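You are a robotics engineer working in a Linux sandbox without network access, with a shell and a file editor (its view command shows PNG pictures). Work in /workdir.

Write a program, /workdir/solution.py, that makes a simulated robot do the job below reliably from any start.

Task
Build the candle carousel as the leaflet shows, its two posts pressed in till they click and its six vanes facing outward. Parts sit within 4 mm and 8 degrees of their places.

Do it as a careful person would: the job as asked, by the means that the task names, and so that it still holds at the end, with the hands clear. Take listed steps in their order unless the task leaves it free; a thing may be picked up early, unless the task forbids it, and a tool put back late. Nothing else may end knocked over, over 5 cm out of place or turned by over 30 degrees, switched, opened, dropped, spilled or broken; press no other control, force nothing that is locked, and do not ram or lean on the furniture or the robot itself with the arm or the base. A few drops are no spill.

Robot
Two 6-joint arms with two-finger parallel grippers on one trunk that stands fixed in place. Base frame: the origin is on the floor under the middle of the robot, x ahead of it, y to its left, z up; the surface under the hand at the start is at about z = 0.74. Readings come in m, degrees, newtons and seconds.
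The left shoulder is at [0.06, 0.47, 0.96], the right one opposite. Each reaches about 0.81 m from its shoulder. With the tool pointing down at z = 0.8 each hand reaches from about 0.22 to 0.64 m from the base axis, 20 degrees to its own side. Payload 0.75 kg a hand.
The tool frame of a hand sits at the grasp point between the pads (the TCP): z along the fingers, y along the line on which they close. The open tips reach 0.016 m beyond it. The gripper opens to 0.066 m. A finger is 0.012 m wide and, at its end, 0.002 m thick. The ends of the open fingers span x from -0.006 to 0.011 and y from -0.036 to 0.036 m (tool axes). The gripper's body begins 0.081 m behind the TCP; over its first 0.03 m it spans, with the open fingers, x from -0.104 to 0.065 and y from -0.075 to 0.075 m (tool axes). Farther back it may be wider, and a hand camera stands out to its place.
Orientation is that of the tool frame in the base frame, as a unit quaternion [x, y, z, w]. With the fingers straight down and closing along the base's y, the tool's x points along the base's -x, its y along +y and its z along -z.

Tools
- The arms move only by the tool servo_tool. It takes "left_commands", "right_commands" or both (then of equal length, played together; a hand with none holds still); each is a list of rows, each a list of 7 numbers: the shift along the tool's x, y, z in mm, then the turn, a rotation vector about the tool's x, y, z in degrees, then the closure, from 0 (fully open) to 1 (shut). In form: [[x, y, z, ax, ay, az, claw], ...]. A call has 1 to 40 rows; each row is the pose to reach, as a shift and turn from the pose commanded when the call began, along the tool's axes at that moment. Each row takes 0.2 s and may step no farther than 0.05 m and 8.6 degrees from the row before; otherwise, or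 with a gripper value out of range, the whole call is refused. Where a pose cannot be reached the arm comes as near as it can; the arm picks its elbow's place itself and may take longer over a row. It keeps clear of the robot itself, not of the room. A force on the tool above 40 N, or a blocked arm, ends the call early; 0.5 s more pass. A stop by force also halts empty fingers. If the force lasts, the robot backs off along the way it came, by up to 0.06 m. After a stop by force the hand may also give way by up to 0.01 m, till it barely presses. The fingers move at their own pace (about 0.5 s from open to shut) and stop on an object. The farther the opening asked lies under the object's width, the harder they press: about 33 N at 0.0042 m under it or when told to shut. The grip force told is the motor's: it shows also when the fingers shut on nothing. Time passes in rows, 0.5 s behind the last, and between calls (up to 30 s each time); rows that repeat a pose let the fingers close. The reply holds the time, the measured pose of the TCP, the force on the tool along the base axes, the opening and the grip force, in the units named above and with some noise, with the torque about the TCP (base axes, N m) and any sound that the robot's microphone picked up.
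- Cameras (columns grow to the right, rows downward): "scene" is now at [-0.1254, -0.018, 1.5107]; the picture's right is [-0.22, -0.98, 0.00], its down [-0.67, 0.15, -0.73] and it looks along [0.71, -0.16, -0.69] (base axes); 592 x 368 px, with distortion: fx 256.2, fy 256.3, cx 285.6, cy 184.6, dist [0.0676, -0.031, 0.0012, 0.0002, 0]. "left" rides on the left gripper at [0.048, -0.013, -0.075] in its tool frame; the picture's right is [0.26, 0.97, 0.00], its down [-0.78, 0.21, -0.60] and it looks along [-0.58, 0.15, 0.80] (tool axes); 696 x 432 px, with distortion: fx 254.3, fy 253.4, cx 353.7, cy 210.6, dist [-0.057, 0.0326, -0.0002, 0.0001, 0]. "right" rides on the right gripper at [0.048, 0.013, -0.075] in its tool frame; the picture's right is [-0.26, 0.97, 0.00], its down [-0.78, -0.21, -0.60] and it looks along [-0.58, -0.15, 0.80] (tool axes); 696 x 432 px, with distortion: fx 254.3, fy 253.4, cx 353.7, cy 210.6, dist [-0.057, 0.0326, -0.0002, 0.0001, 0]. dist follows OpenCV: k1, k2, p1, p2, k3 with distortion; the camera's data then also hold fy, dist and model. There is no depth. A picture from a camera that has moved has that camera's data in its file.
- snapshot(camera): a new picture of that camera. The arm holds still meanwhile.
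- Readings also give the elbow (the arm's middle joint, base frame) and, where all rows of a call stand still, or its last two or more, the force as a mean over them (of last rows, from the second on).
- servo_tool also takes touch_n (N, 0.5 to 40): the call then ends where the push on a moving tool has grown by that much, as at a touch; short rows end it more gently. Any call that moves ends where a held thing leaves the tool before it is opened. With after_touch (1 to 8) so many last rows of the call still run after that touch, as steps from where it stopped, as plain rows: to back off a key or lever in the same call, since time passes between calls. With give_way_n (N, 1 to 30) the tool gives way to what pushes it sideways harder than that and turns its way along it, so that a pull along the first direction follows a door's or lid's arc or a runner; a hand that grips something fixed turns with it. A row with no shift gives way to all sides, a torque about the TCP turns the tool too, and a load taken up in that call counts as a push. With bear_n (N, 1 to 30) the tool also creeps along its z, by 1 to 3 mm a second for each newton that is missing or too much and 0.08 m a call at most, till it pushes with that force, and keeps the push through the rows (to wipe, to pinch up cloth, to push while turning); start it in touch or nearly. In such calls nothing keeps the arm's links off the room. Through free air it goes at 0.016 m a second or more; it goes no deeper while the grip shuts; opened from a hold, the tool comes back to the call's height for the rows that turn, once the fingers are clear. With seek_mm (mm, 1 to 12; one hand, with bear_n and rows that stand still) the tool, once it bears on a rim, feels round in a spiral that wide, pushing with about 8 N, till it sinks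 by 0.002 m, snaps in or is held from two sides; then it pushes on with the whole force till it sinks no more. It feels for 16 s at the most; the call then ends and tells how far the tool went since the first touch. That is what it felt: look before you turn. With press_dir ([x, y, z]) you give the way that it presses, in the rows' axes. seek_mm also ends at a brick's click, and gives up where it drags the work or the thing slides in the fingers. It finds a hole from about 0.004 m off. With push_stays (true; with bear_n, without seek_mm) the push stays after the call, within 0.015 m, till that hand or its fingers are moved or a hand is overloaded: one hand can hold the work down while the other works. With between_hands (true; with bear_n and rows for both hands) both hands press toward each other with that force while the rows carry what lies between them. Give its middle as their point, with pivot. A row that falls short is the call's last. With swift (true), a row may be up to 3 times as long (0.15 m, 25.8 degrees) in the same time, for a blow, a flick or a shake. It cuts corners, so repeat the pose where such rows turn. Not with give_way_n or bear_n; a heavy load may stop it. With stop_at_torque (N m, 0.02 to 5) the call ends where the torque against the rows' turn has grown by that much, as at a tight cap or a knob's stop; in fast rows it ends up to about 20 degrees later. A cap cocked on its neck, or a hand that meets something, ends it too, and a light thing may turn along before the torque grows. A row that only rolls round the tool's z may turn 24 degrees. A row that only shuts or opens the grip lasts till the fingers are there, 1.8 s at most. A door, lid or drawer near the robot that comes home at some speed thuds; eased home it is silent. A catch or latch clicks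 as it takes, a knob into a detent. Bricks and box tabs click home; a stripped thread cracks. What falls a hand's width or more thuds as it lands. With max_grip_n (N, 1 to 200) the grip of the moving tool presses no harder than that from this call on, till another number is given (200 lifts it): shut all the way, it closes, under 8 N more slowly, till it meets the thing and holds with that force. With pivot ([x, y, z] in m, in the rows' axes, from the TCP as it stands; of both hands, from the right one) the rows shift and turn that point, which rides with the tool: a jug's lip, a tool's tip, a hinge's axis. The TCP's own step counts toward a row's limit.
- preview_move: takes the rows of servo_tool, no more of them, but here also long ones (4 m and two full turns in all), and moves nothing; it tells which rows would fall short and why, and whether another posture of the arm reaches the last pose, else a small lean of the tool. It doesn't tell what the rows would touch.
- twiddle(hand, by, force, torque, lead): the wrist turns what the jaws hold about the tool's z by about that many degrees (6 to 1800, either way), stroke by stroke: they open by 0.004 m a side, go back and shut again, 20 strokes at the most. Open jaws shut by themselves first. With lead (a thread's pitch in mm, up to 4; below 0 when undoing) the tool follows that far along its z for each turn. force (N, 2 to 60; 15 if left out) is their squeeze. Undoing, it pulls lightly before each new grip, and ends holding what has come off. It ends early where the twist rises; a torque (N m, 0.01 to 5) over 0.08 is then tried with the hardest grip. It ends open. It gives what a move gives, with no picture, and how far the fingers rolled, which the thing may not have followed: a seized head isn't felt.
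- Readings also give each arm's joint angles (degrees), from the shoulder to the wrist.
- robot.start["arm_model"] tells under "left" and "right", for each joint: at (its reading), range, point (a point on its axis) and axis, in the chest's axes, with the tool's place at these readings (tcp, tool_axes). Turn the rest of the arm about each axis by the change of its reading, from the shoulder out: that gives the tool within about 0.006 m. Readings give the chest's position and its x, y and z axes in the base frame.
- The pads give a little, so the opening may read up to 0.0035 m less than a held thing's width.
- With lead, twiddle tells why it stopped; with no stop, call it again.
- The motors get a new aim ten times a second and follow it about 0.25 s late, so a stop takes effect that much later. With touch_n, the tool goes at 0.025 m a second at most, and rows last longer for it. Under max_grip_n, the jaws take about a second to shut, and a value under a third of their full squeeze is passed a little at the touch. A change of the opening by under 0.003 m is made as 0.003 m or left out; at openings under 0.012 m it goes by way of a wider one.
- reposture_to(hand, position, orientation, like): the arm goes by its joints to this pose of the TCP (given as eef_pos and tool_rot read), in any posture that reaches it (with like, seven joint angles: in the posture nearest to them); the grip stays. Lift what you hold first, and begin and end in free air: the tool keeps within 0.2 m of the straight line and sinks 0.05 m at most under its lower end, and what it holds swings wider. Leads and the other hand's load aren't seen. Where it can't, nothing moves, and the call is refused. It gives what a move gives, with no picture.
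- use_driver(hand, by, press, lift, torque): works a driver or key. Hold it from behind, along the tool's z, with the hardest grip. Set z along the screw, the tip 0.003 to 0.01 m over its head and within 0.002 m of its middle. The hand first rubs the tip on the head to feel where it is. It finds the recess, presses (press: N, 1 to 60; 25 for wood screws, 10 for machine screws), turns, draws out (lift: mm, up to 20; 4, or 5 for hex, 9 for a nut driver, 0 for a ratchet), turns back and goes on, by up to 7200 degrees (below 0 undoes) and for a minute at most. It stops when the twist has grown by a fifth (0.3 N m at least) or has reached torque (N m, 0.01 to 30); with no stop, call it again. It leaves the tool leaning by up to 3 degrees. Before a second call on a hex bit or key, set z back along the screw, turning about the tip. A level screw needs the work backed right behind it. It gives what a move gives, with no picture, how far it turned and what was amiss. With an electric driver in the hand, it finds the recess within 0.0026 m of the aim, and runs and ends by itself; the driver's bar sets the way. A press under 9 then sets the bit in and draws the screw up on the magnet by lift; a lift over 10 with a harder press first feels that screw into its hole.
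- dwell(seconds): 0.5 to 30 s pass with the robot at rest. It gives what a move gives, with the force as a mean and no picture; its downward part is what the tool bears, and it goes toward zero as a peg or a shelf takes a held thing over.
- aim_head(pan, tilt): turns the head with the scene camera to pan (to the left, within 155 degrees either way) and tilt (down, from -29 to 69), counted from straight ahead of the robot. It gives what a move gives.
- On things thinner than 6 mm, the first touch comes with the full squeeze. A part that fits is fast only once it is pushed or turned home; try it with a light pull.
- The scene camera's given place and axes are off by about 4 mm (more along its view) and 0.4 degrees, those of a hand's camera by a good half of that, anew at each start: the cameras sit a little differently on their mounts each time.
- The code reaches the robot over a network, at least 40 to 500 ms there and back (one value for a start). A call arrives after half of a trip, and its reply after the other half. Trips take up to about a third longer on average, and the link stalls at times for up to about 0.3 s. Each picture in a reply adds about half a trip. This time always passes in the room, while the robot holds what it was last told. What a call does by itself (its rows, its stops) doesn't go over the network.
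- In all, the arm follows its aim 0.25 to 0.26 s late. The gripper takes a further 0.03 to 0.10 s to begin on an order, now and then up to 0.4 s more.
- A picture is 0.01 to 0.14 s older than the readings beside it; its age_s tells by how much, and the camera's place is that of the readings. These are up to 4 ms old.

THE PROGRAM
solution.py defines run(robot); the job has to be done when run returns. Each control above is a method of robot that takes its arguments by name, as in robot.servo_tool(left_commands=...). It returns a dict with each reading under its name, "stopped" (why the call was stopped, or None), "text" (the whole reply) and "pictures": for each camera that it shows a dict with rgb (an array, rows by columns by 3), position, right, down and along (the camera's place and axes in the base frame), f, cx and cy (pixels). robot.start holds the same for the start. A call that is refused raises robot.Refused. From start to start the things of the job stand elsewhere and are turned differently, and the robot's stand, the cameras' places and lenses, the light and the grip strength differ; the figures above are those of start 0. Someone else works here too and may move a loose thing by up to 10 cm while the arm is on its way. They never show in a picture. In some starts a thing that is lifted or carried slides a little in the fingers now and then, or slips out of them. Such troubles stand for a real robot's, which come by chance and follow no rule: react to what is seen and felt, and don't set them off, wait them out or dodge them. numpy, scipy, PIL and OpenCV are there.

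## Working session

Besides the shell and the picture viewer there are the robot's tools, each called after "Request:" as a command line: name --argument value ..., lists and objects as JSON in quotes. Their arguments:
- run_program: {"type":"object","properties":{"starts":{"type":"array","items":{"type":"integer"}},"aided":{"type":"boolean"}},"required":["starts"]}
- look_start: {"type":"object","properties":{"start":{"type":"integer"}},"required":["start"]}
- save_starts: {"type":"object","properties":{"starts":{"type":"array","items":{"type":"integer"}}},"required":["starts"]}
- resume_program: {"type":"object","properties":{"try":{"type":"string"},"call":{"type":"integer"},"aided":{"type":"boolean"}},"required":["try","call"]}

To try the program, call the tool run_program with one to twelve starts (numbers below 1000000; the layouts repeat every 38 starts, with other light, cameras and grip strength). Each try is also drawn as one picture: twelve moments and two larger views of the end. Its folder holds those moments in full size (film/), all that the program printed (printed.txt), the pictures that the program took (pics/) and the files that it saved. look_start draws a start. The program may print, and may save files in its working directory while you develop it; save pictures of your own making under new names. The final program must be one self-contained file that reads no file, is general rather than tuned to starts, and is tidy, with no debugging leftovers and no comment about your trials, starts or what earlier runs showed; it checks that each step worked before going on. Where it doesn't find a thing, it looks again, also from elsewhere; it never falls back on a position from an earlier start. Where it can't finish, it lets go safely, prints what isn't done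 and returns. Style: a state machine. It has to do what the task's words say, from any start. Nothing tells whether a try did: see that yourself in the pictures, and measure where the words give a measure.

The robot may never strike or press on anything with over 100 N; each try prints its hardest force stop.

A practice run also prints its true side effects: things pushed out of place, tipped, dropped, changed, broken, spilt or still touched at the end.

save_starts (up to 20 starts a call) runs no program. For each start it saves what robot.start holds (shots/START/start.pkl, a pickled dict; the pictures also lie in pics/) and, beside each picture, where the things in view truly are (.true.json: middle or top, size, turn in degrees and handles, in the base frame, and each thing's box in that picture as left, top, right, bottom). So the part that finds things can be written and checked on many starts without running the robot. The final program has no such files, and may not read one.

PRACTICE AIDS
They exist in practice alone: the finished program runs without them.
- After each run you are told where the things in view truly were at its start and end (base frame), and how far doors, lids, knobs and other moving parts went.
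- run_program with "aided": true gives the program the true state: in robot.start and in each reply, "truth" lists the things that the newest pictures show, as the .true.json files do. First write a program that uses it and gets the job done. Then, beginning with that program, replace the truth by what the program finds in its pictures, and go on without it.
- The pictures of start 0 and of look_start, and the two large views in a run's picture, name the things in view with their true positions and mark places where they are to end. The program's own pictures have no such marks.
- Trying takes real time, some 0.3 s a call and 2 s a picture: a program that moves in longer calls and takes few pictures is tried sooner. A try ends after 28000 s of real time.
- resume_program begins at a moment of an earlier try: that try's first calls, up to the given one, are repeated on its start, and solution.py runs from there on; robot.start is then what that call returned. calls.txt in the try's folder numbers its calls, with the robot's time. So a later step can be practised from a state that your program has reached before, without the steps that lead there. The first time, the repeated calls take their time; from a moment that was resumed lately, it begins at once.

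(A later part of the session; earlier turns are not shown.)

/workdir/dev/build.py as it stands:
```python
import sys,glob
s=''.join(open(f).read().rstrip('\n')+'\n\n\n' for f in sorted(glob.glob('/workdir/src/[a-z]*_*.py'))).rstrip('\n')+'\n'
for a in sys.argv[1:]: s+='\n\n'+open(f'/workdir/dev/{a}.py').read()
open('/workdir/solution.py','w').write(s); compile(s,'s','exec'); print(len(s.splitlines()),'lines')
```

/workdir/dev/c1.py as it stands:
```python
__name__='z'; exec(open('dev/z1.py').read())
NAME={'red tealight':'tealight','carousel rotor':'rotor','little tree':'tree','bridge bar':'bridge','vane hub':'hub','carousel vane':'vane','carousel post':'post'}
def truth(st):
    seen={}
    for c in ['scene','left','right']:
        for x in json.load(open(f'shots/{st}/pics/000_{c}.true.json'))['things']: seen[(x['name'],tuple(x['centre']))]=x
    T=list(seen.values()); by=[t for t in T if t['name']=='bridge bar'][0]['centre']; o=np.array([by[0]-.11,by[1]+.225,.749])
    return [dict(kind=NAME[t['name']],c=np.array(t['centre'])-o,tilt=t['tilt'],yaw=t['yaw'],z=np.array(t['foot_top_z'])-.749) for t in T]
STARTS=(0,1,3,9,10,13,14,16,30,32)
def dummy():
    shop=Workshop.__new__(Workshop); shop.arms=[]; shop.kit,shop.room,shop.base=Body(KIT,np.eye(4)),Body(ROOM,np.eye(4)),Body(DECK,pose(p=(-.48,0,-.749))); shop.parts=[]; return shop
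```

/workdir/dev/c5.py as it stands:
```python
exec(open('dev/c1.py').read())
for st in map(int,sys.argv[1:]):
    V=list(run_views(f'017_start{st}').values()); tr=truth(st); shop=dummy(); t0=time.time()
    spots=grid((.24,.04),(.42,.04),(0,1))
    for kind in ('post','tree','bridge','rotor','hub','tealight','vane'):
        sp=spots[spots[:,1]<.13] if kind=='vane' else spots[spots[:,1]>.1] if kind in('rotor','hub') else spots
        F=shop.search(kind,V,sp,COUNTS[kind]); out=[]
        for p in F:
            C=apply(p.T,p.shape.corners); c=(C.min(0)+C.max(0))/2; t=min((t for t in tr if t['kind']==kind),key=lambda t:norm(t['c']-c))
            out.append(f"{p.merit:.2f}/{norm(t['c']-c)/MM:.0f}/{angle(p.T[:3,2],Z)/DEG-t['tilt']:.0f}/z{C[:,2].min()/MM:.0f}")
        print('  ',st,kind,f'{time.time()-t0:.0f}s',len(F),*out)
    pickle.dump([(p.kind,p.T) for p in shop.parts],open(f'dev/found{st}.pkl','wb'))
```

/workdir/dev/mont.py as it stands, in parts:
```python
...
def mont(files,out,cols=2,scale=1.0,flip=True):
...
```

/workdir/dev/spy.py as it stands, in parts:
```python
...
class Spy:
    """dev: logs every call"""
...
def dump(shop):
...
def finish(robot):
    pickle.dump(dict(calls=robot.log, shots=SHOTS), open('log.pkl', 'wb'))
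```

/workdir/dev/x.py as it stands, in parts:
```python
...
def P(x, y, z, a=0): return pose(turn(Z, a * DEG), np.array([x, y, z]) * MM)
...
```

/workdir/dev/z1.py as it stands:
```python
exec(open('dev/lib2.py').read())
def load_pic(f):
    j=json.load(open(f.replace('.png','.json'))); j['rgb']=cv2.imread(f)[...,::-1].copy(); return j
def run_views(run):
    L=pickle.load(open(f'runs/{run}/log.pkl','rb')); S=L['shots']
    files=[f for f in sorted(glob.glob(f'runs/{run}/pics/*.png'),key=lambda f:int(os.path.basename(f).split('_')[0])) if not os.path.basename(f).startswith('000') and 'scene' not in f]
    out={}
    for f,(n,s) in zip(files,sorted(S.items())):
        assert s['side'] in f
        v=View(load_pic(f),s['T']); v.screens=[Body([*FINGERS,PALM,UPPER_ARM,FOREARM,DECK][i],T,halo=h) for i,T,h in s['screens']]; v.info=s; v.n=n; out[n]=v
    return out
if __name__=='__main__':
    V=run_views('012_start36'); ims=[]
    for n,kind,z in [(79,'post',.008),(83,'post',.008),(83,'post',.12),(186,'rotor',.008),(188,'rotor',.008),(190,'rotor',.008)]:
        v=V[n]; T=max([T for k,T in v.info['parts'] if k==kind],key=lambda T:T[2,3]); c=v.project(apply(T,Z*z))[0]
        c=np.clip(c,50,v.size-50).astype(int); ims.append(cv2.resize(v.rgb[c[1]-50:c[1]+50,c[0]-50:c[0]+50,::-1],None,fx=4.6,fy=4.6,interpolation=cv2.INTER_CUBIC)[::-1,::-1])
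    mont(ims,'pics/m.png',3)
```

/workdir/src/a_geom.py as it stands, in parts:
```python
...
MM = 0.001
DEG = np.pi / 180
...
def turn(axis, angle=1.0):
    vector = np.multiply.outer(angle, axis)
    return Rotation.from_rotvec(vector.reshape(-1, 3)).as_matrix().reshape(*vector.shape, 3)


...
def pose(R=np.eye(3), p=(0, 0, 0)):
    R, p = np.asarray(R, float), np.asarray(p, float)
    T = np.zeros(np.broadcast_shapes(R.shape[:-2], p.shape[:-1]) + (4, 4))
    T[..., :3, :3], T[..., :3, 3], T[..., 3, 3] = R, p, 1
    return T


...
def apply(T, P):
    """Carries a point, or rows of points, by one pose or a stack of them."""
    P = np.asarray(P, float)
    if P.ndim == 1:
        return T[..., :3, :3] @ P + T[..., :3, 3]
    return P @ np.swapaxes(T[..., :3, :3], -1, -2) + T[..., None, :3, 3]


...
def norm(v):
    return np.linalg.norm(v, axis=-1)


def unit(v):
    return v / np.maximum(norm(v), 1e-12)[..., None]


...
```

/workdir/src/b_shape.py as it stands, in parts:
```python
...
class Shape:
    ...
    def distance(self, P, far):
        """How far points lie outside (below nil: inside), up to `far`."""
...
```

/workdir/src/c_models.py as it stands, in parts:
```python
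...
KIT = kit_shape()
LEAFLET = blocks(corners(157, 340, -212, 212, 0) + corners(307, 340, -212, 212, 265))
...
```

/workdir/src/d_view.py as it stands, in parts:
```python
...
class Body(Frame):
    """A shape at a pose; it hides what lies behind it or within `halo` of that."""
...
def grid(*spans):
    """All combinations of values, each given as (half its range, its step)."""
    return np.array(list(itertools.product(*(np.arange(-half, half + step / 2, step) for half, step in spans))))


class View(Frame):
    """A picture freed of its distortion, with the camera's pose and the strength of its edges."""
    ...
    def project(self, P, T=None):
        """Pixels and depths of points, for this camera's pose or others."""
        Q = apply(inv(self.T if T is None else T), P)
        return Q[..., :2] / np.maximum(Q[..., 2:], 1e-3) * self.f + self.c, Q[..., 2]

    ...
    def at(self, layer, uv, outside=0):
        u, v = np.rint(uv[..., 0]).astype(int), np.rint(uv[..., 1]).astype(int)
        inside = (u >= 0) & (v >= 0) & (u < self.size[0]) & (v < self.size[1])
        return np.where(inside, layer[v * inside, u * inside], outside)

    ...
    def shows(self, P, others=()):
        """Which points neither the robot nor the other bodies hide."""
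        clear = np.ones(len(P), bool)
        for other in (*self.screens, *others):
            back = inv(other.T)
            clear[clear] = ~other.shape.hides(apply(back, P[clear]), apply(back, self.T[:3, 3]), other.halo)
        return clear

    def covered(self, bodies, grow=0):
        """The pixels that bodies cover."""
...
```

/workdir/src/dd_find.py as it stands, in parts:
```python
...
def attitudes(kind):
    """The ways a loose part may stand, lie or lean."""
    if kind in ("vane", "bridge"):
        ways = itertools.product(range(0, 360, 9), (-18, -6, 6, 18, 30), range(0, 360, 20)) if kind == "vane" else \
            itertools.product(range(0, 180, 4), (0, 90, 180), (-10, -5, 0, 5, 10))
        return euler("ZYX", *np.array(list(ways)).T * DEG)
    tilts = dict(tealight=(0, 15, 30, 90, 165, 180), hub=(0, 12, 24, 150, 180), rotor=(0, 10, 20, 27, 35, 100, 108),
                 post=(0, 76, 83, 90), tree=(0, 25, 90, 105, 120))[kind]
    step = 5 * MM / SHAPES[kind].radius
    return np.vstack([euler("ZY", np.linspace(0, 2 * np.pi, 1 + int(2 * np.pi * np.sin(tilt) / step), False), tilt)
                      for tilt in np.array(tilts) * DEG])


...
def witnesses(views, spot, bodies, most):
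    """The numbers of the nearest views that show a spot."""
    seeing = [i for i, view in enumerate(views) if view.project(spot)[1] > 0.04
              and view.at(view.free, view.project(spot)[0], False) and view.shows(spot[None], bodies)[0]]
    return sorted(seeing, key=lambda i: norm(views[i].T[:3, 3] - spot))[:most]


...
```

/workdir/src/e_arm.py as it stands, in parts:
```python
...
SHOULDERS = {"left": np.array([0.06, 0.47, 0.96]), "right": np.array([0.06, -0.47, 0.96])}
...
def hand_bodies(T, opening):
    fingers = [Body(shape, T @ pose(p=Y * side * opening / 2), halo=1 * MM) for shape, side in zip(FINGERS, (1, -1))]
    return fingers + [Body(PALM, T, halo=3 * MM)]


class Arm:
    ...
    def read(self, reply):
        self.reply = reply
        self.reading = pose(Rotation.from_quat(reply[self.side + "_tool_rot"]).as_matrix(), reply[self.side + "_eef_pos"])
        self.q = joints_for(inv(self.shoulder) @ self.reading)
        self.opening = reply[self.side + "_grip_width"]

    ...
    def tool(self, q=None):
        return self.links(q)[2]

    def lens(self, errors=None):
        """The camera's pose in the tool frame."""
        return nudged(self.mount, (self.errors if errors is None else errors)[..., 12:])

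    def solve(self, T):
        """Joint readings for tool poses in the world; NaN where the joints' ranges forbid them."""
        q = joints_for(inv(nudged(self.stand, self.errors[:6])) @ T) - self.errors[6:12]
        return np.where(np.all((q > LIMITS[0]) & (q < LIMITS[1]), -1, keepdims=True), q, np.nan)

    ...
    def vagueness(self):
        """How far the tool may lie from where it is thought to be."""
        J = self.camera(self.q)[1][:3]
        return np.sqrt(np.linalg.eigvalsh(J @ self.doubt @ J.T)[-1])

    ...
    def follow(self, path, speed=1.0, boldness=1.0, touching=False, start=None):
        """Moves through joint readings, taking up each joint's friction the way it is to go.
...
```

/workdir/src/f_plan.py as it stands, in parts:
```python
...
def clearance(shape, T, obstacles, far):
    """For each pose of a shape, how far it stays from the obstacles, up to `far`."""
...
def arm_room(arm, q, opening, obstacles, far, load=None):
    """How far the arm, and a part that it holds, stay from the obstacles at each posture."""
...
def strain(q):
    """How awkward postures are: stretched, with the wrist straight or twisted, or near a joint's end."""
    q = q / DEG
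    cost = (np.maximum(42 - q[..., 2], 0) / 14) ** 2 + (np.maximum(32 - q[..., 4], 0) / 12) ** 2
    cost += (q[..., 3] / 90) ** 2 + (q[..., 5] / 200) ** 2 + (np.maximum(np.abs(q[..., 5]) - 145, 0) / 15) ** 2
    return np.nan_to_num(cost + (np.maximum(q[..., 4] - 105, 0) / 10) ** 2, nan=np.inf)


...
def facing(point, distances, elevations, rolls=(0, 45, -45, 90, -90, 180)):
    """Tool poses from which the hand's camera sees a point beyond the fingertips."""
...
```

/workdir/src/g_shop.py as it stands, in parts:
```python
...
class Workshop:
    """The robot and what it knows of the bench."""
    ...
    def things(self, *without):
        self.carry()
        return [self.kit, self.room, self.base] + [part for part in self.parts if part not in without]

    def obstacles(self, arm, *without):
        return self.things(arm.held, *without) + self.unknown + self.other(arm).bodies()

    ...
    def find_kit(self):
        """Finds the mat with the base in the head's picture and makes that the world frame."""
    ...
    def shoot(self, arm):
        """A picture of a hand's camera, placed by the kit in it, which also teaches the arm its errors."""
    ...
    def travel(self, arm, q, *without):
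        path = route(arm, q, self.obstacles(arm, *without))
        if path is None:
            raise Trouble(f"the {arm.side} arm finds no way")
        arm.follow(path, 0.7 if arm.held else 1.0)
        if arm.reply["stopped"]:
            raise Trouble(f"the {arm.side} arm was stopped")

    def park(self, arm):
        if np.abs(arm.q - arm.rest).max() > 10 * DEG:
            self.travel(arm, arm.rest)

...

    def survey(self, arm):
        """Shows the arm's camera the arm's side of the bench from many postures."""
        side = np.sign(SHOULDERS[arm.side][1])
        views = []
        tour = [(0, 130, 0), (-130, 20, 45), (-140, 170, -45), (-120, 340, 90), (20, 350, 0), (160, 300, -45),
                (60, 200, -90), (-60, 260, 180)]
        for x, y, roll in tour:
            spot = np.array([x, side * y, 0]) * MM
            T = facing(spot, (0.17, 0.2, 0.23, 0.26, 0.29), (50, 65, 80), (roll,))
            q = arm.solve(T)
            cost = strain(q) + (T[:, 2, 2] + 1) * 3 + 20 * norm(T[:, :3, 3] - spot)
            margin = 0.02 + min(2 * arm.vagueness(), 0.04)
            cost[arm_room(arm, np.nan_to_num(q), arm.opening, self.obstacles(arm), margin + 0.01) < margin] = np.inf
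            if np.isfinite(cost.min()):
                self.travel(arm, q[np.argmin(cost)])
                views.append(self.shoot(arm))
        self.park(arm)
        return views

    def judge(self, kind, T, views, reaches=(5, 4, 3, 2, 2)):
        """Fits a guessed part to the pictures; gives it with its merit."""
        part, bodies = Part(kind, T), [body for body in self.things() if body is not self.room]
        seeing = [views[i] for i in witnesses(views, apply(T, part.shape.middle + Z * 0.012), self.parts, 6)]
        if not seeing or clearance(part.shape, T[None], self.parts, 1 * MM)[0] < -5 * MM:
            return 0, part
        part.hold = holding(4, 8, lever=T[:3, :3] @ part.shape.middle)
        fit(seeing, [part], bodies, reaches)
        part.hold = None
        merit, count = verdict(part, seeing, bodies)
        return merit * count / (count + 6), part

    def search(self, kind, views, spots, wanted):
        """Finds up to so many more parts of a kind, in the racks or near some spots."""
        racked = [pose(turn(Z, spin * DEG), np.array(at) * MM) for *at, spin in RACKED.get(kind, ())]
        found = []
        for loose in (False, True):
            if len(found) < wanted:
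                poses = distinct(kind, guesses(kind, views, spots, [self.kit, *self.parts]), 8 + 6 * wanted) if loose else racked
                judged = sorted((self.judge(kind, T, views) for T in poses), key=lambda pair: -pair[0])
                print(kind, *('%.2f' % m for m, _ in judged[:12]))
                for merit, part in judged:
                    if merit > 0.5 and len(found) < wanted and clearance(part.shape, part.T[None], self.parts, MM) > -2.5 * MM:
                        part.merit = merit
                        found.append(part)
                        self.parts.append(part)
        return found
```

View /workdir/pics/m.png

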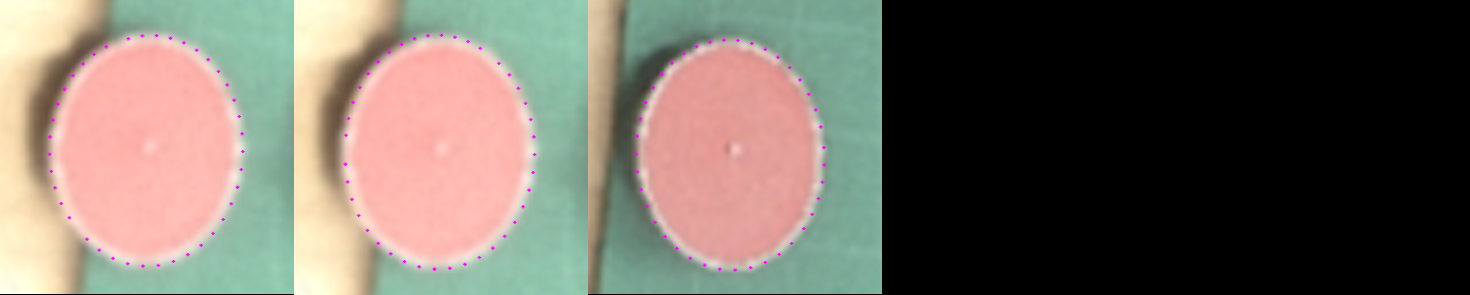

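```bash
cd /workdir; export OMP_NUM_THREADS=1; cat > dev/c7.py <<'EOF'
exec(open('dev/c1.py').read())
for st in (0,3):
    V=list(run_views(f'017_start{st}').values()); kit=Body(KIT,np.eye(4))
    for x in np.arange(.24,-.25,-.04):
        print('%5d'%(x/MM),' '.join('%d'%sum(norm(V[i].T[:3,3]-[x,y,0])<.45 for i in witnesses(V,np.array([x,y,.02]),[kit],9)) for y in np.arange(.42,-.43,-.04)))
    if st==0:
        for v in V: print(v.T[:3,3]/MM,v.T[:3,2],v.info['q']/DEG)
EOF
python dev/c7.py
```

```text
  240 2 2 2 2 3 4 0 0 0 0 0 0 0 0 0 1 4 4 4 3 2 2
  199 3 3 2 3 4 5 0 0 0 0 0 0 0 0 0 0 5 5 4 2 2 3
  159 3 4 5 4 5 5 4 3 3 4 6 4 3 2 3 4 5 5 5 4 4 3
  119 3 4 5 4 7 7 6 4 3 5 6 7 6 5 6 5 4 5 6 6 6 4
   79 3 5 5 5 7 8 7 6 6 8 6 7 6 6 7 6 5 5 6 5 6 5
   39 3 4 4 6 6 6 8 7 8 8 9 6 7 7 7 8 5 6 6 6 5 5
    0 3 3 4 4 5 6 7 8 7 6 7 7 7 6 5 7 5 5 4 4 4 4
  -40 1 2 2 3 4 6 7 8 7 7 6 8 9 8 6 4 4 3 3 3 3 3
  -80 1 1 1 2 4 5 6 6 7 7 6 6 7 7 2 2 2 3 3 3 3 3
 -120 1 1 1 1 1 4 5 6 7 6 5 8 5 5 3 3 3 2 2 2 1 1
 -160 1 1 1 1 1 1 2 3 5 6 4 5 4 4 3 3 3 1 1 1 0 0
 -200 0 0 0 0 0 0 1 2 4 3 3 3 2 3 3 2 1 0 0 0 0 0
 -240 0 0 0 0 0 0 0 2 3 3 3 1 0 0 0 1 1 0 0 0 0 0
[-79.46 174.39 322.61] [ 0.65 -0.33 -0.69] [-44.28  34.35  50.03   1.08  85.86  -4.45]
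[-170.03   76.28  300.59] [ 0.59 -0.36 -0.72] [-56.26  39.02  46.72  -5.04  84.13 -21.63]
[-211.86  208.83  294.92] [ 0.5  -0.49 -0.71] [-57.34  12.58  89.94   5.28  70.69   4.64]
[-141.18  384.62  302.67] [ 0.57 -0.09 -0.82] [-19.13   1.48 105.05 -11.81  72.38  -6.89]
[-59.28 367.47 294.68] [ 0.72 -0.1  -0.69] [-21.56  13.62  88.23  -0.83  68.38  -2.8 ]
[  4.79 310.97 264.68] [ 0.8  -0.31 -0.51] [-30.    25.97  75.1   13.06  58.22   9.11]
[ -4.46 227.12 298.92] [ 0.29 -0.58 -0.76] [-40.1   39.88  45.99   4.97  86.82  48.61]
[-48.83 233.79 305.92] [ 0.43 -0.16 -0.89] [-36.72  42.28  42.31  -0.84 105.27   2.37]
[ -75.85 -180.89  324.67] [ 0.61  0.35 -0.71] [33.23 16.25 79.07  1.34 75.06 -7.13]
[-200.3   -57.22  294.81] [ 0.51  0.5  -0.7 ] [60.35 18.4  81.65 -8.59 71.63 -1.99]
[-179.54 -228.47  299.27] [ 0.58  0.34 -0.74] [ 33.44  -2.9  109.96   6.5   65.51  -3.81]
[-176.76 -297.76  299.21] [ 0.65  0.04 -0.76] [ 28.74  -6.43 114.33 -12.11  71.     3.02]
[ -59.14 -366.74  293.47] [ 0.71  0.1  -0.69] [  7.11   7.14  97.74   0.9   64.65 -12.79]
[  93.5  -320.82  299.17] [ 0.66 -0.12 -0.74] [ 7.18 41.6  42.44  3.74 86.65 13.49]
[  41.47 -246.57  301.23] [ 0.57  0.09 -0.81] [16.16 37.17 51.28  8.41 89.36  7.29]
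[ -39.72 -240.    304.6 ] [ 0.46  0.   -0.89] [23.28 25.61 71.39 -1.3  92.08  4.12]
  240 1 1 2 2 3 2 1 0 0 0 0 0 0 0 0 1 3 4 4 3 2 2
  199 1 1 3 2 4 5 0 0 0 0 0 0 0 0 0 0 3 3 4 3 2 3
  159 1 2 4 4 5 6 5 5 4 5 4 2 1 3 4 5 5 5 6 5 4 3
  119 1 2 3 5 7 8 7 4 3 4 5 5 4 6 6 5 6 6 6 5 5 4
   79 1 2 4 5 7 8 7 4 4 5 4 6 6 5 6 6 7 6 5 4 5 5
   39 1 3 3 4 7 8 7 7 6 6 7 6 6 6 5 6 6 6 5 5 5 6
    0 2 2 3 3 5 8 9 9 7 6 6 6 7 5 5 4 3 5 4 5 6 6
  -40 1 1 2 3 5 7 7 9 8 8 8 8 7 8 5 3 3 3 3 3 3 4
  -80 1 1 1 2 3 6 7 8 7 7 7 7 8 8 3 3 3 3 3 3 3 3
 -120 1 1 1 2 3 4 6 7 8 5 6 6 6 5 3 3 2 2 2 2 2 2
 -160 0 0 1 2 2 2 4 4 5 5 4 4 4 3 2 2 1 2 2 2 2 2
 -200 0 0 1 1 1 0 2 4 5 3 2 2 2 1 1 1 0 0 0 0 0 0
 -240 0 0 1 1 1 0 0 2 3 3 3 1 0 0 0 1 0 0 0 0 0 0
```

```bash
cd /workdir; export OMP_NUM_THREADS=1; python - <<'EOF'
s=open('src/g_shop.py').read()
a=s.index('    def survey(self'); b=s.index('    def judge(self')
s=s[:a]+'''    def tour(self, arm, spots, distances, count, views):
        """Adds up to `count` pictures that show the spots best from where the views so far do not."""
        points = spots[np.random.default_rng(len(views)).permutation(len(spots))[:30]]
        T = np.vstack([facing(point, distances, (50, 70, 85))[k % 3::3] for k, point in enumerate(points)])
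        q = arm.solve(T)
        q = q[strain(q) < 1.5]
        q = q[::1 + len(q) // 1200]
        margin = 0.025 + min(2 * arm.vagueness(), 0.035)
        q = q[arm_room(arm, q, arm.opening, self.obstacles(arm), margin + 0.01, arm.held) > margin]
        cameras = arm.tool(q) @ arm.lens()
        blank = View(self.robot.start["pictures"][arm.side], arm.lens())
        blank.free &= ~blank.covered(hand_bodies(np.eye(4), arm.opening)[:2], 15)
        uv, depth = blank.project(spots, cameras)
        rays = cameras[:, None, :3, 3] - spots
        gain = blank.at(blank.free, uv, False) * (depth > 0.05) / (1 + (norm(rays) / 0.4) ** 4)
        counted = 0
        for _ in range(count if len(q) else 0):
            for view in views[counted:]:
                ray = view.T[:3, 3] - spots
                shown = view.at(view.free, view.project(spots)[0], False) & view.shows(spots, self.parts)
                alike = np.maximum(np.sum(unit(rays) * unit(ray), -1), 0) ** 6
                gain = gain * (1 - shown / (1 + (norm(ray) / 0.5) ** 4) * (0.5 + 0.45 * alike))
            counted = len(views)
            worth = gain.sum(1) / (1 + 0.3 * strain(q) + 0.1 * norm(q - arm.q))
            self.travel(arm, q[np.argmax(worth)])
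            views.append(self.shoot(arm))
            gain[np.argmax(worth)] = 0

'''+s[b:]
open('src/g_shop.py','w').write(s)
s=open('src/e_arm.py').read()
s=s.replace('''        self.reply = reply
''','''        self.reply = reply
''')
open('src/e_arm.py','w').write(s)
EOF
cat > dev/e7.py <<'EOF'
def run(robot):
    try:
        robot = Spy(robot); shop = Workshop(robot)
        for arm in shop.arms: arm.follow([arm.rest])
        robot.aim_head(pan=0, tilt=52); ok = shop.find_kit(); V = []
        spots = grid((.22, .04), (.42, .04), (0, 1)) + Z * .015; spots = spots[LEAFLET.distance(spots, .01) > 0]
        for arm in shop.arms:
            shop.tour(arm, spots[spots[:, 1] * SHOULDERS[arm.side][1] > -.01], (.22, .27), 8, V); shop.park(arm)
        print(ok, [(len(a.sightings), round(a.vagueness() / MM, 2)) for a in shop.arms], round(time.process_time())); dump(shop)
    except Exception: traceback.print_exc(file=__import__('sys').stdout)
    finish(robot)
EOF
python dev/build.py spy e7
```

```text
1398 lines
```

Request:
run_program --starts '[0,3]'

```text
start 0: the program ran to its end; ended at 87 s after 38 calls; force stops 0; side effects: none; picture: runs/019_start0/film.png
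truly, at the start (base frame, m): red tealight middle [0.34, -0.117, 0.757], turned -122.0 degrees; red tealight middle [0.314, 0.007, 0.757], turned -6.0 degrees; red tealight middle [0.34, 0.222, 0.757], turned -90.0 degrees; red tealight middle [0.338, 0.283, 0.757], turned -96.0 degrees; carousel rotor middle [0.492, 0.284, 0.829], turned 26.0 degrees; little tree middle [0.58, 0.157, 0.784], turned -90.0 degrees; little tree middle [0.58, 0.107, 0.784], turned -90.0 degrees; bridge bar middle [0.59, -0.283, 0.765], turned -90.0 degrees; vane hub middle [0.439, 0.127, 0.768], turned 90.0 degrees; carousel vane middle [0.371, -0.208, 0.767], turned 0.0 degrees; carousel vane middle [0.29, -0.362, 0.754], turned 102.0 degrees; carousel vane middle [0.396, -0.378, 0.761], turned -104.0 degrees; carousel vane middle [0.309, -0.053, 0.754], turned -177.0 degrees; carousel vane middle [0.525, -0.261, 0.761], turned -34.0 degrees; carousel vane middle [0.464, -0.375, 0.761], turned 135.0 degrees; carousel post middle [0.58, 0.262, 0.817], turned -90.0 degrees
truly, at the end (base frame, m): red tealight middle [0.34, -0.117, 0.757], turned -122.0 degrees; red tealight middle [0.314, 0.007, 0.757], turned -6.0 degrees; red tealight middle [0.34, 0.222, 0.757], turned -90.0 degrees; red tealight middle [0.338, 0.283, 0.757], turned -96.0 degrees; carousel rotor middle [0.492, 0.284, 0.829], turned 26.0 degrees; little tree middle [0.58, 0.157, 0.784], turned -90.0 degrees; little tree middle [0.58, 0.107, 0.784], turned -90.0 degrees; bridge bar middle [0.59, -0.283, 0.765], turned -90.0 degrees; vane hub middle [0.439, 0.127, 0.768], turned 90.0 degrees; carousel vane middle [0.371, -0.208, 0.767], turned 0.0 degrees; carousel vane middle [0.29, -0.362, 0.754], turned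 102.0 degrees; carousel vane middle [0.396, -0.378, 0.761], turned -104.0 degrees; carousel vane middle [0.309, -0.053, 0.754], turned -177.0 degrees; carousel vane middle [0.525, -0.261, 0.761], turned -34.0 degrees; carousel vane middle [0.464, -0.375, 0.761], turned 135.0 degrees; carousel post middle [0.58, 0.262, 0.817], turned -90.0 degrees
True [(8, np.float64(1.0)), (8, np.float64(0.67))] 5
state 38 t=87.2

start 3: the program ran to its end; ended at 75 s after 38 calls; force stops 0; side effects: none; picture: runs/019_start3/film.png
truly, at the start (base frame, m): red tealight middle [0.326, -0.09, 0.757], turned 85.0 degrees; red tealight middle [0.323, 0.116, 0.757], turned -141.0 degrees; red tealight middle [0.42, 0.106, 0.757], turned -95.0 degrees; red tealight middle [0.321, -0.026, 0.757], turned -140.0 degrees; carousel rotor middle [0.472, 0.234, 0.814], turned -33.0 degrees; little tree middle [0.58, 0.057, 0.784], turned -90.0 degrees; little tree middle [0.58, 0.007, 0.784], turned -90.0 degrees; bridge bar middle [0.59, -0.383, 0.765], turned -90.0 degrees; vane hub middle [0.495, 0.017, 0.768], turned -90.0 degrees; carousel vane middle [0.392, -0.33, 0.761], turned 123.0 degrees; carousel vane middle [0.341, -0.222, 0.761], turned -128.0 degrees; carousel vane middle [0.322, -0.383, 0.764], turned -64.0 degrees; carousel vane middle [0.689, -0.439, 0.761], turned -71.0 degrees; carousel vane middle [0.332, -0.507, 0.755], turned 33.0 degrees; carousel vane middle [0.513, -0.462, 0.761], turned -143.0 degrees; carousel post middle [0.58, 0.162, 0.817], turned -90.0 degrees
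truly, at the end (base frame, m): red tealight middle [0.326, -0.09, 0.757], turned 85.0 degrees; red tealight middle [0.323, 0.116, 0.757], turned -141.0 degrees; red tealight middle [0.42, 0.106, 0.757], turned -95.0 degrees; red tealight middle [0.321, -0.026, 0.757], turned -140.0 degrees; carousel rotor middle [0.472, 0.234, 0.814], turned -33.0 degrees; little tree middle [0.58, 0.057, 0.784], turned -90.0 degrees; little tree middle [0.58, 0.007, 0.784], turned -90.0 degrees; bridge bar middle [0.59, -0.383, 0.765], turned -90.0 degrees; vane hub middle [0.495, 0.017, 0.768], turned -90.0 degrees; carousel vane middle [0.392, -0.33, 0.761], turned 123.0 degrees; carousel vane middle [0.341, -0.222, 0.761], turned -128.0 degrees; carousel vane middle [0.322, -0.383, 0.764], turned -64.0 degrees; carousel vane middle [0.689, -0.439, 0.761], turned -71.0 degrees; carousel vane middle [0.332, -0.507, 0.755], turned 33.0 degrees; carousel vane middle [0.513, -0.462, 0.761], turned -143.0 degrees; carousel post middle [0.58, 0.162, 0.817], turned -90.0 degrees
True [(8, np.float64(0.86)), (8, np.float64(0.56))] 5
state 38 t=74.6
```

```bash
cd /workdir; export OMP_NUM_THREADS=1; sed -i 's/017_start/019_start/' dev/c7.py dev/c5.py; sed -i 's/if st==0:/if 0:/' dev/c7.py; python dev/c7.py | head -13
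python - <<'EOF'
s=open('src/dd_find.py').read()
s=s.replace("tealight=(0, 15, 30, 90, 165, 180)","tealight=(0, 15, 30, 90)")
open('src/dd_find.py','w').write(s)
s=open('src/g_shop.py').read()
s=s.replace('''        return merit * count / (count + 6), part
''','''        support = clearance(part.shape, part.T[None], self.things(), 0.02)[0]
        return merit * count / (count + 6) - 0.03 * max(support / MM - 1.5, 0), part
''').replace('''                print(kind, *('%.2f' % m for m, _ in judged[:12]))
''','')
open('src/g_shop.py','w').write(s)
s=open('dev/c5.py').read()
s=s.replace("c=(C.min(0)+C.max(0))/2","c=apply(p.T,p.shape.middle)")
open('dev/c5.py','w').write(s)
EOF
python dev/c5.py 0 & python dev/c5.py 3 > /tmp/o1; wait; cat /tmp/o1
```

```text
  240 1 3 3 3 2 2 0 0 0 0 0 0 0 0 0 1 1 1 2 2 1 1
  199 2 3 3 3 2 2 0 0 0 0 0 0 0 0 0 0 1 2 2 2 1 2
  159 2 3 3 3 3 2 2 2 1 3 3 2 1 1 1 2 3 2 3 2 2 2
  119 2 3 3 3 3 2 2 2 1 3 3 3 1 1 2 3 3 4 4 5 4 3
   79 2 2 2 4 4 3 3 2 0 2 3 3 1 1 3 3 3 4 5 5 5 3
   39 3 2 3 4 5 4 3 3 1 2 2 3 3 2 3 3 3 4 6 6 5 3
    0 3 3 4 4 5 4 4 4 2 2 2 3 3 3 3 3 3 5 6 6 6 3
  -40 4 4 7 6 5 4 4 4 3 2 2 3 3 3 3 5 6 7 6 6 6 3
  -80 3 5 7 8 8 5 4 4 4 3 4 4 3 3 4 4 6 7 7 8 7 5
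 -120 3 5 7 7 7 6 4 4 3 3 3 4 6 4 4 4 4 6 6 7 6 5
 -160 3 3 5 6 6 4 3 3 3 3 3 5 5 4 4 4 5 5 6 6 5 5
 -200 3 3 4 5 4 4 3 2 3 3 3 5 5 4 4 4 6 4 6 5 5 3
 -240 2 2 2 2 2 1 1 1 2 2 2 4 4 4 5 5 5 3 4 5 4 3
   0 post 0s 2 0.69/50/1/z4 0.66/1/1/z4
   0 tree 1s 2 0.77/1/1/z10 0.68/3/2/z6
   0 bridge 1s 1 0.80/0/0/z11
   0 rotor 11s 1 0.62/3/3/z-0
   0 hub 17s 1 0.75/0/1/z-0
   0 tealight 24s 4 0.85/0/1/z-1 0.84/0/3/z-1 0.80/1/0/z-1 0.77/1/1/z-1
   0 vane 60s 6 0.88/0/-0/z1 0.83/1/-0/z-3 0.83/1/-2/z0 0.83/1/-1/z0 0.83/1/1/z1 0.82/1/0/z1
   3 post 0s 2 0.77/0/0/z4 0.73/50/0/z3
   3 tree 1s 2 0.86/0/0/z9 0.81/3/2/z6
   3 bridge 1s 1 0.87/0/1/z12
   3 rotor 8s 1 0.72/1/-0/z-10
   3 hub 14s 1 0.80/0/1/z-0
   3 tealight 21s 4 0.90/1/1/z-1 0.90/0/1/z-0 0.87/0/1/z-0 0.87/0/3/z-1
   3 vane 55s 6 0.88/1/1/z0 0.84/0/-1/z-9 0.84/1/-0/z1 0.82/1/1/z-0 0.82/1/0/z-0 0.82/1/1/z-0
```

```bash
cd /workdir; export OMP_NUM_THREADS=1
cat dev/e5.py dev/e4.py | cut -c1-260; cat > dev/lf.py <<'EOF'
exec(open('dev/c1.py').read())
L=pose(turn(Y,30*DEG),np.array([156.9,0,5.5])*MM); best=[]
y,z=np.meshgrid(np.arange(210,-210,-.33),np.arange(300,0,-.33)); P=apply(L,np.c_[0*y.ravel(),y.ravel(),z.ravel()]*MM); acc=np.zeros((len(P),3)); W=np.zeros(len(P))
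for run in ('018_start36','018_start11','012_start36','016_start11'):
  for v in run_views(run).values():
    uv,d=v.project(P[::500]); r=unit(v.T[:3,3]-P[::500])@-L[:3,0]
    ok=v.at(v.free&~v.covered(v.screens,5),uv,False)&(d>0)
    best.append(((ok*(r/np.maximum(d,.05))**2)[len(ok)//3:].sum(),v))
for s,v in sorted(best,key=lambda b:-b[0])[:2]:
    uv,d=v.project(P); im=cv2.remap(v.rgb[...,::-1],uv.reshape(*y.shape,2).astype(np.float32),None,cv2.INTER_CUBIC); acc=[im[280:]] if isinstance(acc,np.ndarray) else acc+[im[280:]]
mont(acc,'pics/m.png',1)
EOF
python dev/lf.py
```

```text
def run(robot):
    try:
        robot = Spy(robot); shop = restore(robot, '013_start36', 48); arm = shop.arms[0]; rec = []
        def note(tag): rec.append((tag, arm.aim.copy(), arm.q.copy(), robot.t, np.array(arm.reply['left_joint angles']), np.r_[arm.reply['left_contact_force'], arm.reply['left_wrist_torque']]))
        note('s')
        for o in (dict(give_way_n=30), dict(touch_n=30)):
            tag = list(o)[0][:4]
            for i in range(10): arm.send([arm.aim + np.eye(6)[5] * (-1) ** i * 2 * DEG], **o); note(tag + 'roll')
            for i in range(10): arm.send([arm.aim + np.eye(6)[2] * (-1) ** (i + 1) * 1.5 * DEG], **o); note(tag + 'j3')
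            for i in range(10): arm.send([arm.aim + np.eye(6)[0] * (-1) ** (i + 1) * 1 * DEG], **o); note(tag + 'j1')
            for i in range(24): arm.send([arm.aim + np.eye(6)[4] * (-1) ** (i // 12) * .08 * DEG], **o); note(tag + 'j5')
        pickle.dump(rec, open('steps.pkl', 'wb'))
    except Exception: traceback.print_exc(file=__import__('sys').stdout)
    finish(robot)
def run(robot):
    try:
        robot, shop = setup(robot); L, R = shop.arms
        of = lambda k: [p for p in shop.parts if p.kind == k]
        post = of('post')[0]; seat = P(*POST_HOLES[0], 5.7); pick(shop, L, post, [seat])
        arm = L; sym = SYMMETRY['post']; depth = .0113; part = post
        g = Grasp(inv(part.grasp)[None], np.array([arm.opening]), 0, 0); c = reaching(arm, Shape0, seat @ sym, g, Z * (depth + .01), shop.things(part))[0]; k = np.argmin(c)
        goal = lambda h, offset=0: shifted(seat @ sym[k], Z * h + offset) @ inv(part.grasp)
        shop.travel(arm, arm.solve(goal(depth + .025))); dump(shop)
        rec = []
        for j, step, n in ((0, .05, 10), (1, .15, 14), (2, .1, 12), (3, .08, 10), (4, .08, 10)):
            for sg in (1, -1, 1):
                for i in range(n if sg < 0 or j != 1 else 12):
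                    arm.send([arm.aim + np.eye(6)[j] * step * DEG * sg * (-1 if j == 1 else 1)]); rec.append((j, arm.aim.copy(), arm.q.copy(), robot.t))
        pickle.dump(rec, open('steps.pkl', 'wb'))
        arm.line(goal(depth + .04)); arm.line(goal(depth + .008)); shop.carry(); V = [shop.shoot(arm)]
        Pm = np.vstack([apply(part.T, part.shape.skin[part.shape.skin[:, 2] < .015][::10]), apply(seat, Z * depth + TURNS[:, :3, 0] * .005) + Z * .001])
        qv = shop.vantage(R, Pm, (.08, .12, .18, .25), (15, 30, 45), [V[0].T[:3, 3]], [part], [part])
        shop.travel(R, qv); V.append(shop.shoot(R)); inhand(arm, V, shop); dump(shop)
        def off(): shop.carry(); return gap(part.T, seat @ sym[k]) / U
        for d in ((1.5, 0), (0, -2), (-2, 2), (0, 0), (3, 1)):
            arm.line(goal(depth + .02, np.r_[d, 0] * MM)); arm.line(goal(depth + .003, np.r_[d, 0] * MM), .1); print('start', d, off()); t = robot.t; q = arm.q
            arm.read(robot.servo_tool(left_commands=[[0] * 6 + [1]] * 2, bear_n=8, seek_mm=5, press_dir=(arm.reading[:3, :3].T @ -Z).tolist()))
            print('  after', off(), 't', robot.t - t, arm.reply['left_contact_force'], arm.opening); shop.shoot(R)
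            arm.slack = np.sign(arm.q - q) * 0; arm.aim = arm.q + lead(arm.q, 0)
            arm.line(shifted(arm.tool(), Z * .03), .1); print('  out', off()); inhand(arm, [shop.shoot(arm), shop.shoot(R)], shop)
    except Exception: traceback.print_exc(file=__import__('sys').stdout)
    finish(robot)
```

View /workdir/pics/m.png

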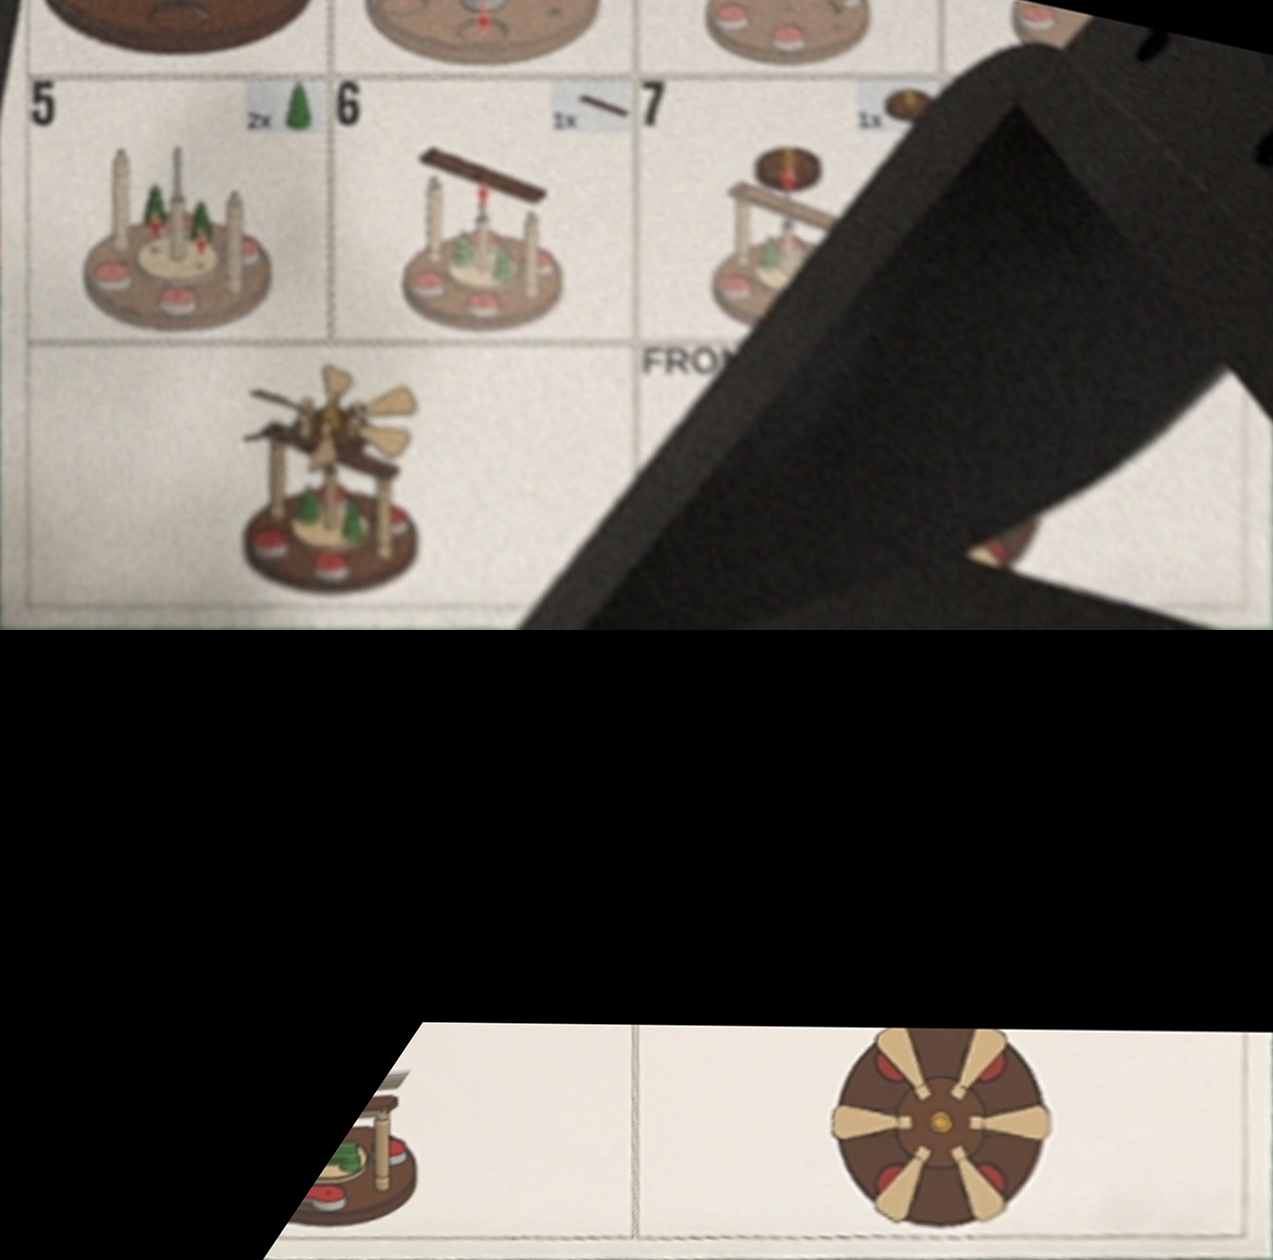

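```bash
cd /workdir; grep -l "def stroke" runs/*/solution.py; sed -n '/def stroke/,$p' $(grep -l "def stroke" runs/*/solution.py | tail -1) | cut -c1-250; grep -h -i -m3 "snap\|stop" runs/012_start36/printed.txt | cut -c1-250; grep -B12 -A3 snap runs/012_start36/printed.txt | cut -c1-160
```

```text
runs/016_start11/solution.py
runs/016_start36/solution.py
def stroke(arm, T, lift):
    top, bottom = arm.solve(np.array([shifted(T, Z * lift), T])); s = np.clip((bottom - top) / (0.15 * DEG), -1, 1)
    way = np.linspace(top, bottom, 5)
    arm.send([top + lead(top, -s)] * 2 + list(way + lead(way, s))); arm.slack = s
def quiet_inhand(arm, views, shop, hold=(1, .3, 1)):
    p = arm.held; shop.carry(); T = arm.tool(); g0 = p.grasp
    p.prior, p.hold = p.T.copy(), holding(hold, (1, 3, 1), T[:3, :3], apply(T, TIP - Z * .004) - p.T[:3, 3])
    others = shop.things(shop.room, p); fit(views, [p], others, (6, 4, 3, 2, 2)); p.hold = None; p.grasp = inv(T) @ p.T
    return (p.grasp[:3, 3] - g0[:3, 3]) / MM, agreement(views, p, others)[0]
def pecks(robot, shop):
    L, R = shop.arms; arm = L
    part = [p for p in shop.parts if p.kind == 'post'][0]; seat = P(*POST_HOLES[0], 17); pick(shop, L, part, [P(*POST_HOLES[0], 5.7)], only=lambda g: apply(g.T, TIP)[:, 2] < .07)
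    sym = SYMMETRY['post']
    g = Grasp(inv(part.grasp)[None], np.array([arm.opening]), 0, 0); c = reaching(arm, Shape0, seat @ sym, g, Z * .02, shop.things(part))[0]; k = np.argmin(c)
    seat = seat @ sym[k]
    shop.travel(arm, arm.solve(shifted(seat, Z * .03) @ inv(part.grasp))); arm.line(shifted(seat, Z * .01) @ inv(part.grasp)); shop.carry(); V = [shop.shoot(arm)]
    Pm = np.vstack([apply(part.T, part.shape.skin[part.shape.skin[:, 2] < .015][::10]), apply(seat, TURNS[:, :3, 0] * .005) + Z * .001])
    qv = shop.vantage(R, Pm, (.06, .08, .12, .18, .25), (20, 35, 50), [V[0].T[:3, 3]], [part], [part])
    shop.travel(R, qv); V.append(shop.shoot(R)); inhand(arm, V, shop); dump(shop); rec = []
    for tilt, n in ((0, 22), (8, 16), (-8, 12)):
        axis = unit(np.cross(Z, arm.tool()[:3, 1])); Rt = turn(axis, tilt * DEG); low = -unit(np.cross(axis, Z)) * np.sign(tilt) * -1
        goal = pose(Rt @ seat[:3, :3], seat[:3, 3] - low * .0005); bias = np.zeros(3)
        arm.line(shifted(goal, Z * .012) @ inv(part.grasp))
        for i in range(n):
            h = .003 if i < 2 else -.0035
            stroke(arm, shifted(goal, Z * h + bias) @ inv(part.grasp), .007 if i < 2 else .010); shop.carry(); e0 = (part.T[:3, 3] - goal[:3, 3]); F = arm.reply['left_contact_force']
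            slid, ag = quiet_inhand(arm, [shop.shoot(arm), shop.shoot(R)], shop); e = part.T[:3, 3] - goal[:3, 3]
            print(tilt, i, 'read', e0 / MM, 'seen', e / MM, 'slid', slid, 'ag %.2f' % ag, 'F', F, 'bias', bias / MM, 'IN' if e[2] < -.0015 else '')
            bias -= (e - Z * h) * ([.8, .8, .8] if i < 2 else [.4, .4, 0])
def shows(robot, shop):
    L, R = shop.arms; of = lambda k: [p for p in shop.parts if p.kind == k]
    for arm, kind, at, tilts in ((L, 'tree', (-130, 20), (0, 70)), (R, 'vane', (-20, -50), (0, 80)), (L, 'hub', (-10, 100), (0, 80)), (R, 'bridge', (110, -100), (0, 80)), (L, 'post', (-150, 100), (0, 60)), (L, 'rotor', (0, 0), (0, 50))):
        try:
            p = of(kind)[0]; pick(shop, arm, p, [], .035 if kind == 'rotor' else .03); show(shop, arm, tilts)
            T = np.array([pose(s[:3, :3], (at[0] * MM, at[1] * MM, .03)) @ inv(p.grasp) for s in TURNS]); q = arm.solve(T); shop.travel(arm, q[np.argmin(strain(q))])
        except Trouble as e: print('trouble', e)
        arm.grip(.066); shop.parts.remove(p); arm.held = None; shop.park(arm)
def run(robot):
    try:
        robot, shop = setup(robot)
        (pecks if shop.base.T[1, 3] > 0 else shows)(robot, shop)
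    except Exception: traceback.print_exc(file=__import__('sys').stdout)
    finish(robot)
   [166] servo_tool: stopped in row 5 (left hand): the held thing left the tool; the commanded pose is now the measured one
   [198] servo_tool: heard: snap
   [204] servo_tool: stops so far: 1, the hardest at 43 N | stopped in row 7 (left hand): the force on the tool passed its limit at 43 N (the readings are from after the stop); the commanded pose is now the measured one
state 172 t=326.2
pick rotor left cost 1.1125373947564778 tip [-3.86  0.   45.4 ] z [-0.64  0.   -0.77] x [-0.77  0.    0.64]
  fit rotor n=[176] moved [ 0.43  1.06 -0.15 -0.11 -0.04  0.04] sd [0.31 0.22 0.39 0.12 0.33 0.78] agree 0.94 125
  at grasp [-0.27  0.92 -0.05 -0.07  0.03 -0.28]
  at grasp [-0.27  0.92 -0.05 -0.07  0.03 -0.28]
  closed 0.0126 32.8 [-0.77  0.13  0.35 -0.35 -0.16 -0.15]
  lifted [ 0.18 -0.27 -1.84 -0.    0.12  0.04] 0.0126
  inhand rotor n=[182] slid [ 0.5   0.55 -0.31] [ 0.29 -0.23  0.08] sd [0.37 0.24 0.47 0.14 0.24 1.07] agree 0.89 78 open 0.0126
  inhand rotor n=[184, 186, 188, 190] slid [0.36 0.1  1.09] [ 0.12 -0.43  0.3 ] sd [0.2  0.18 0.13 0.11 0.16 0.7 ] agree 0.66 393 open 0.0126
place rotor cost 0.76375661154725
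  inhand rotor n=[194, 196] slid [0.36 0.06 0.49] [-0.74  1.04 -0.39] sd [0.65 0.57 0.33 0.36 0.41 1.82] agree 0.18 246 open 0.0126
  above [ 4.08 -5.03 30.33 -0.99 -0.95  0.02]
   [198] servo_tool: heard: snap
  above [ 3.39 -4.17 29.13 -1.45 -1.    0.14]
  enter [ 2.36 -2.23 27.89 -0.59 -0.33  0.06] [-9.2, 10.1, 27.3]
  above [ 3.09 -2.88 28.21 -0.77 -0.92 -0.14]
```

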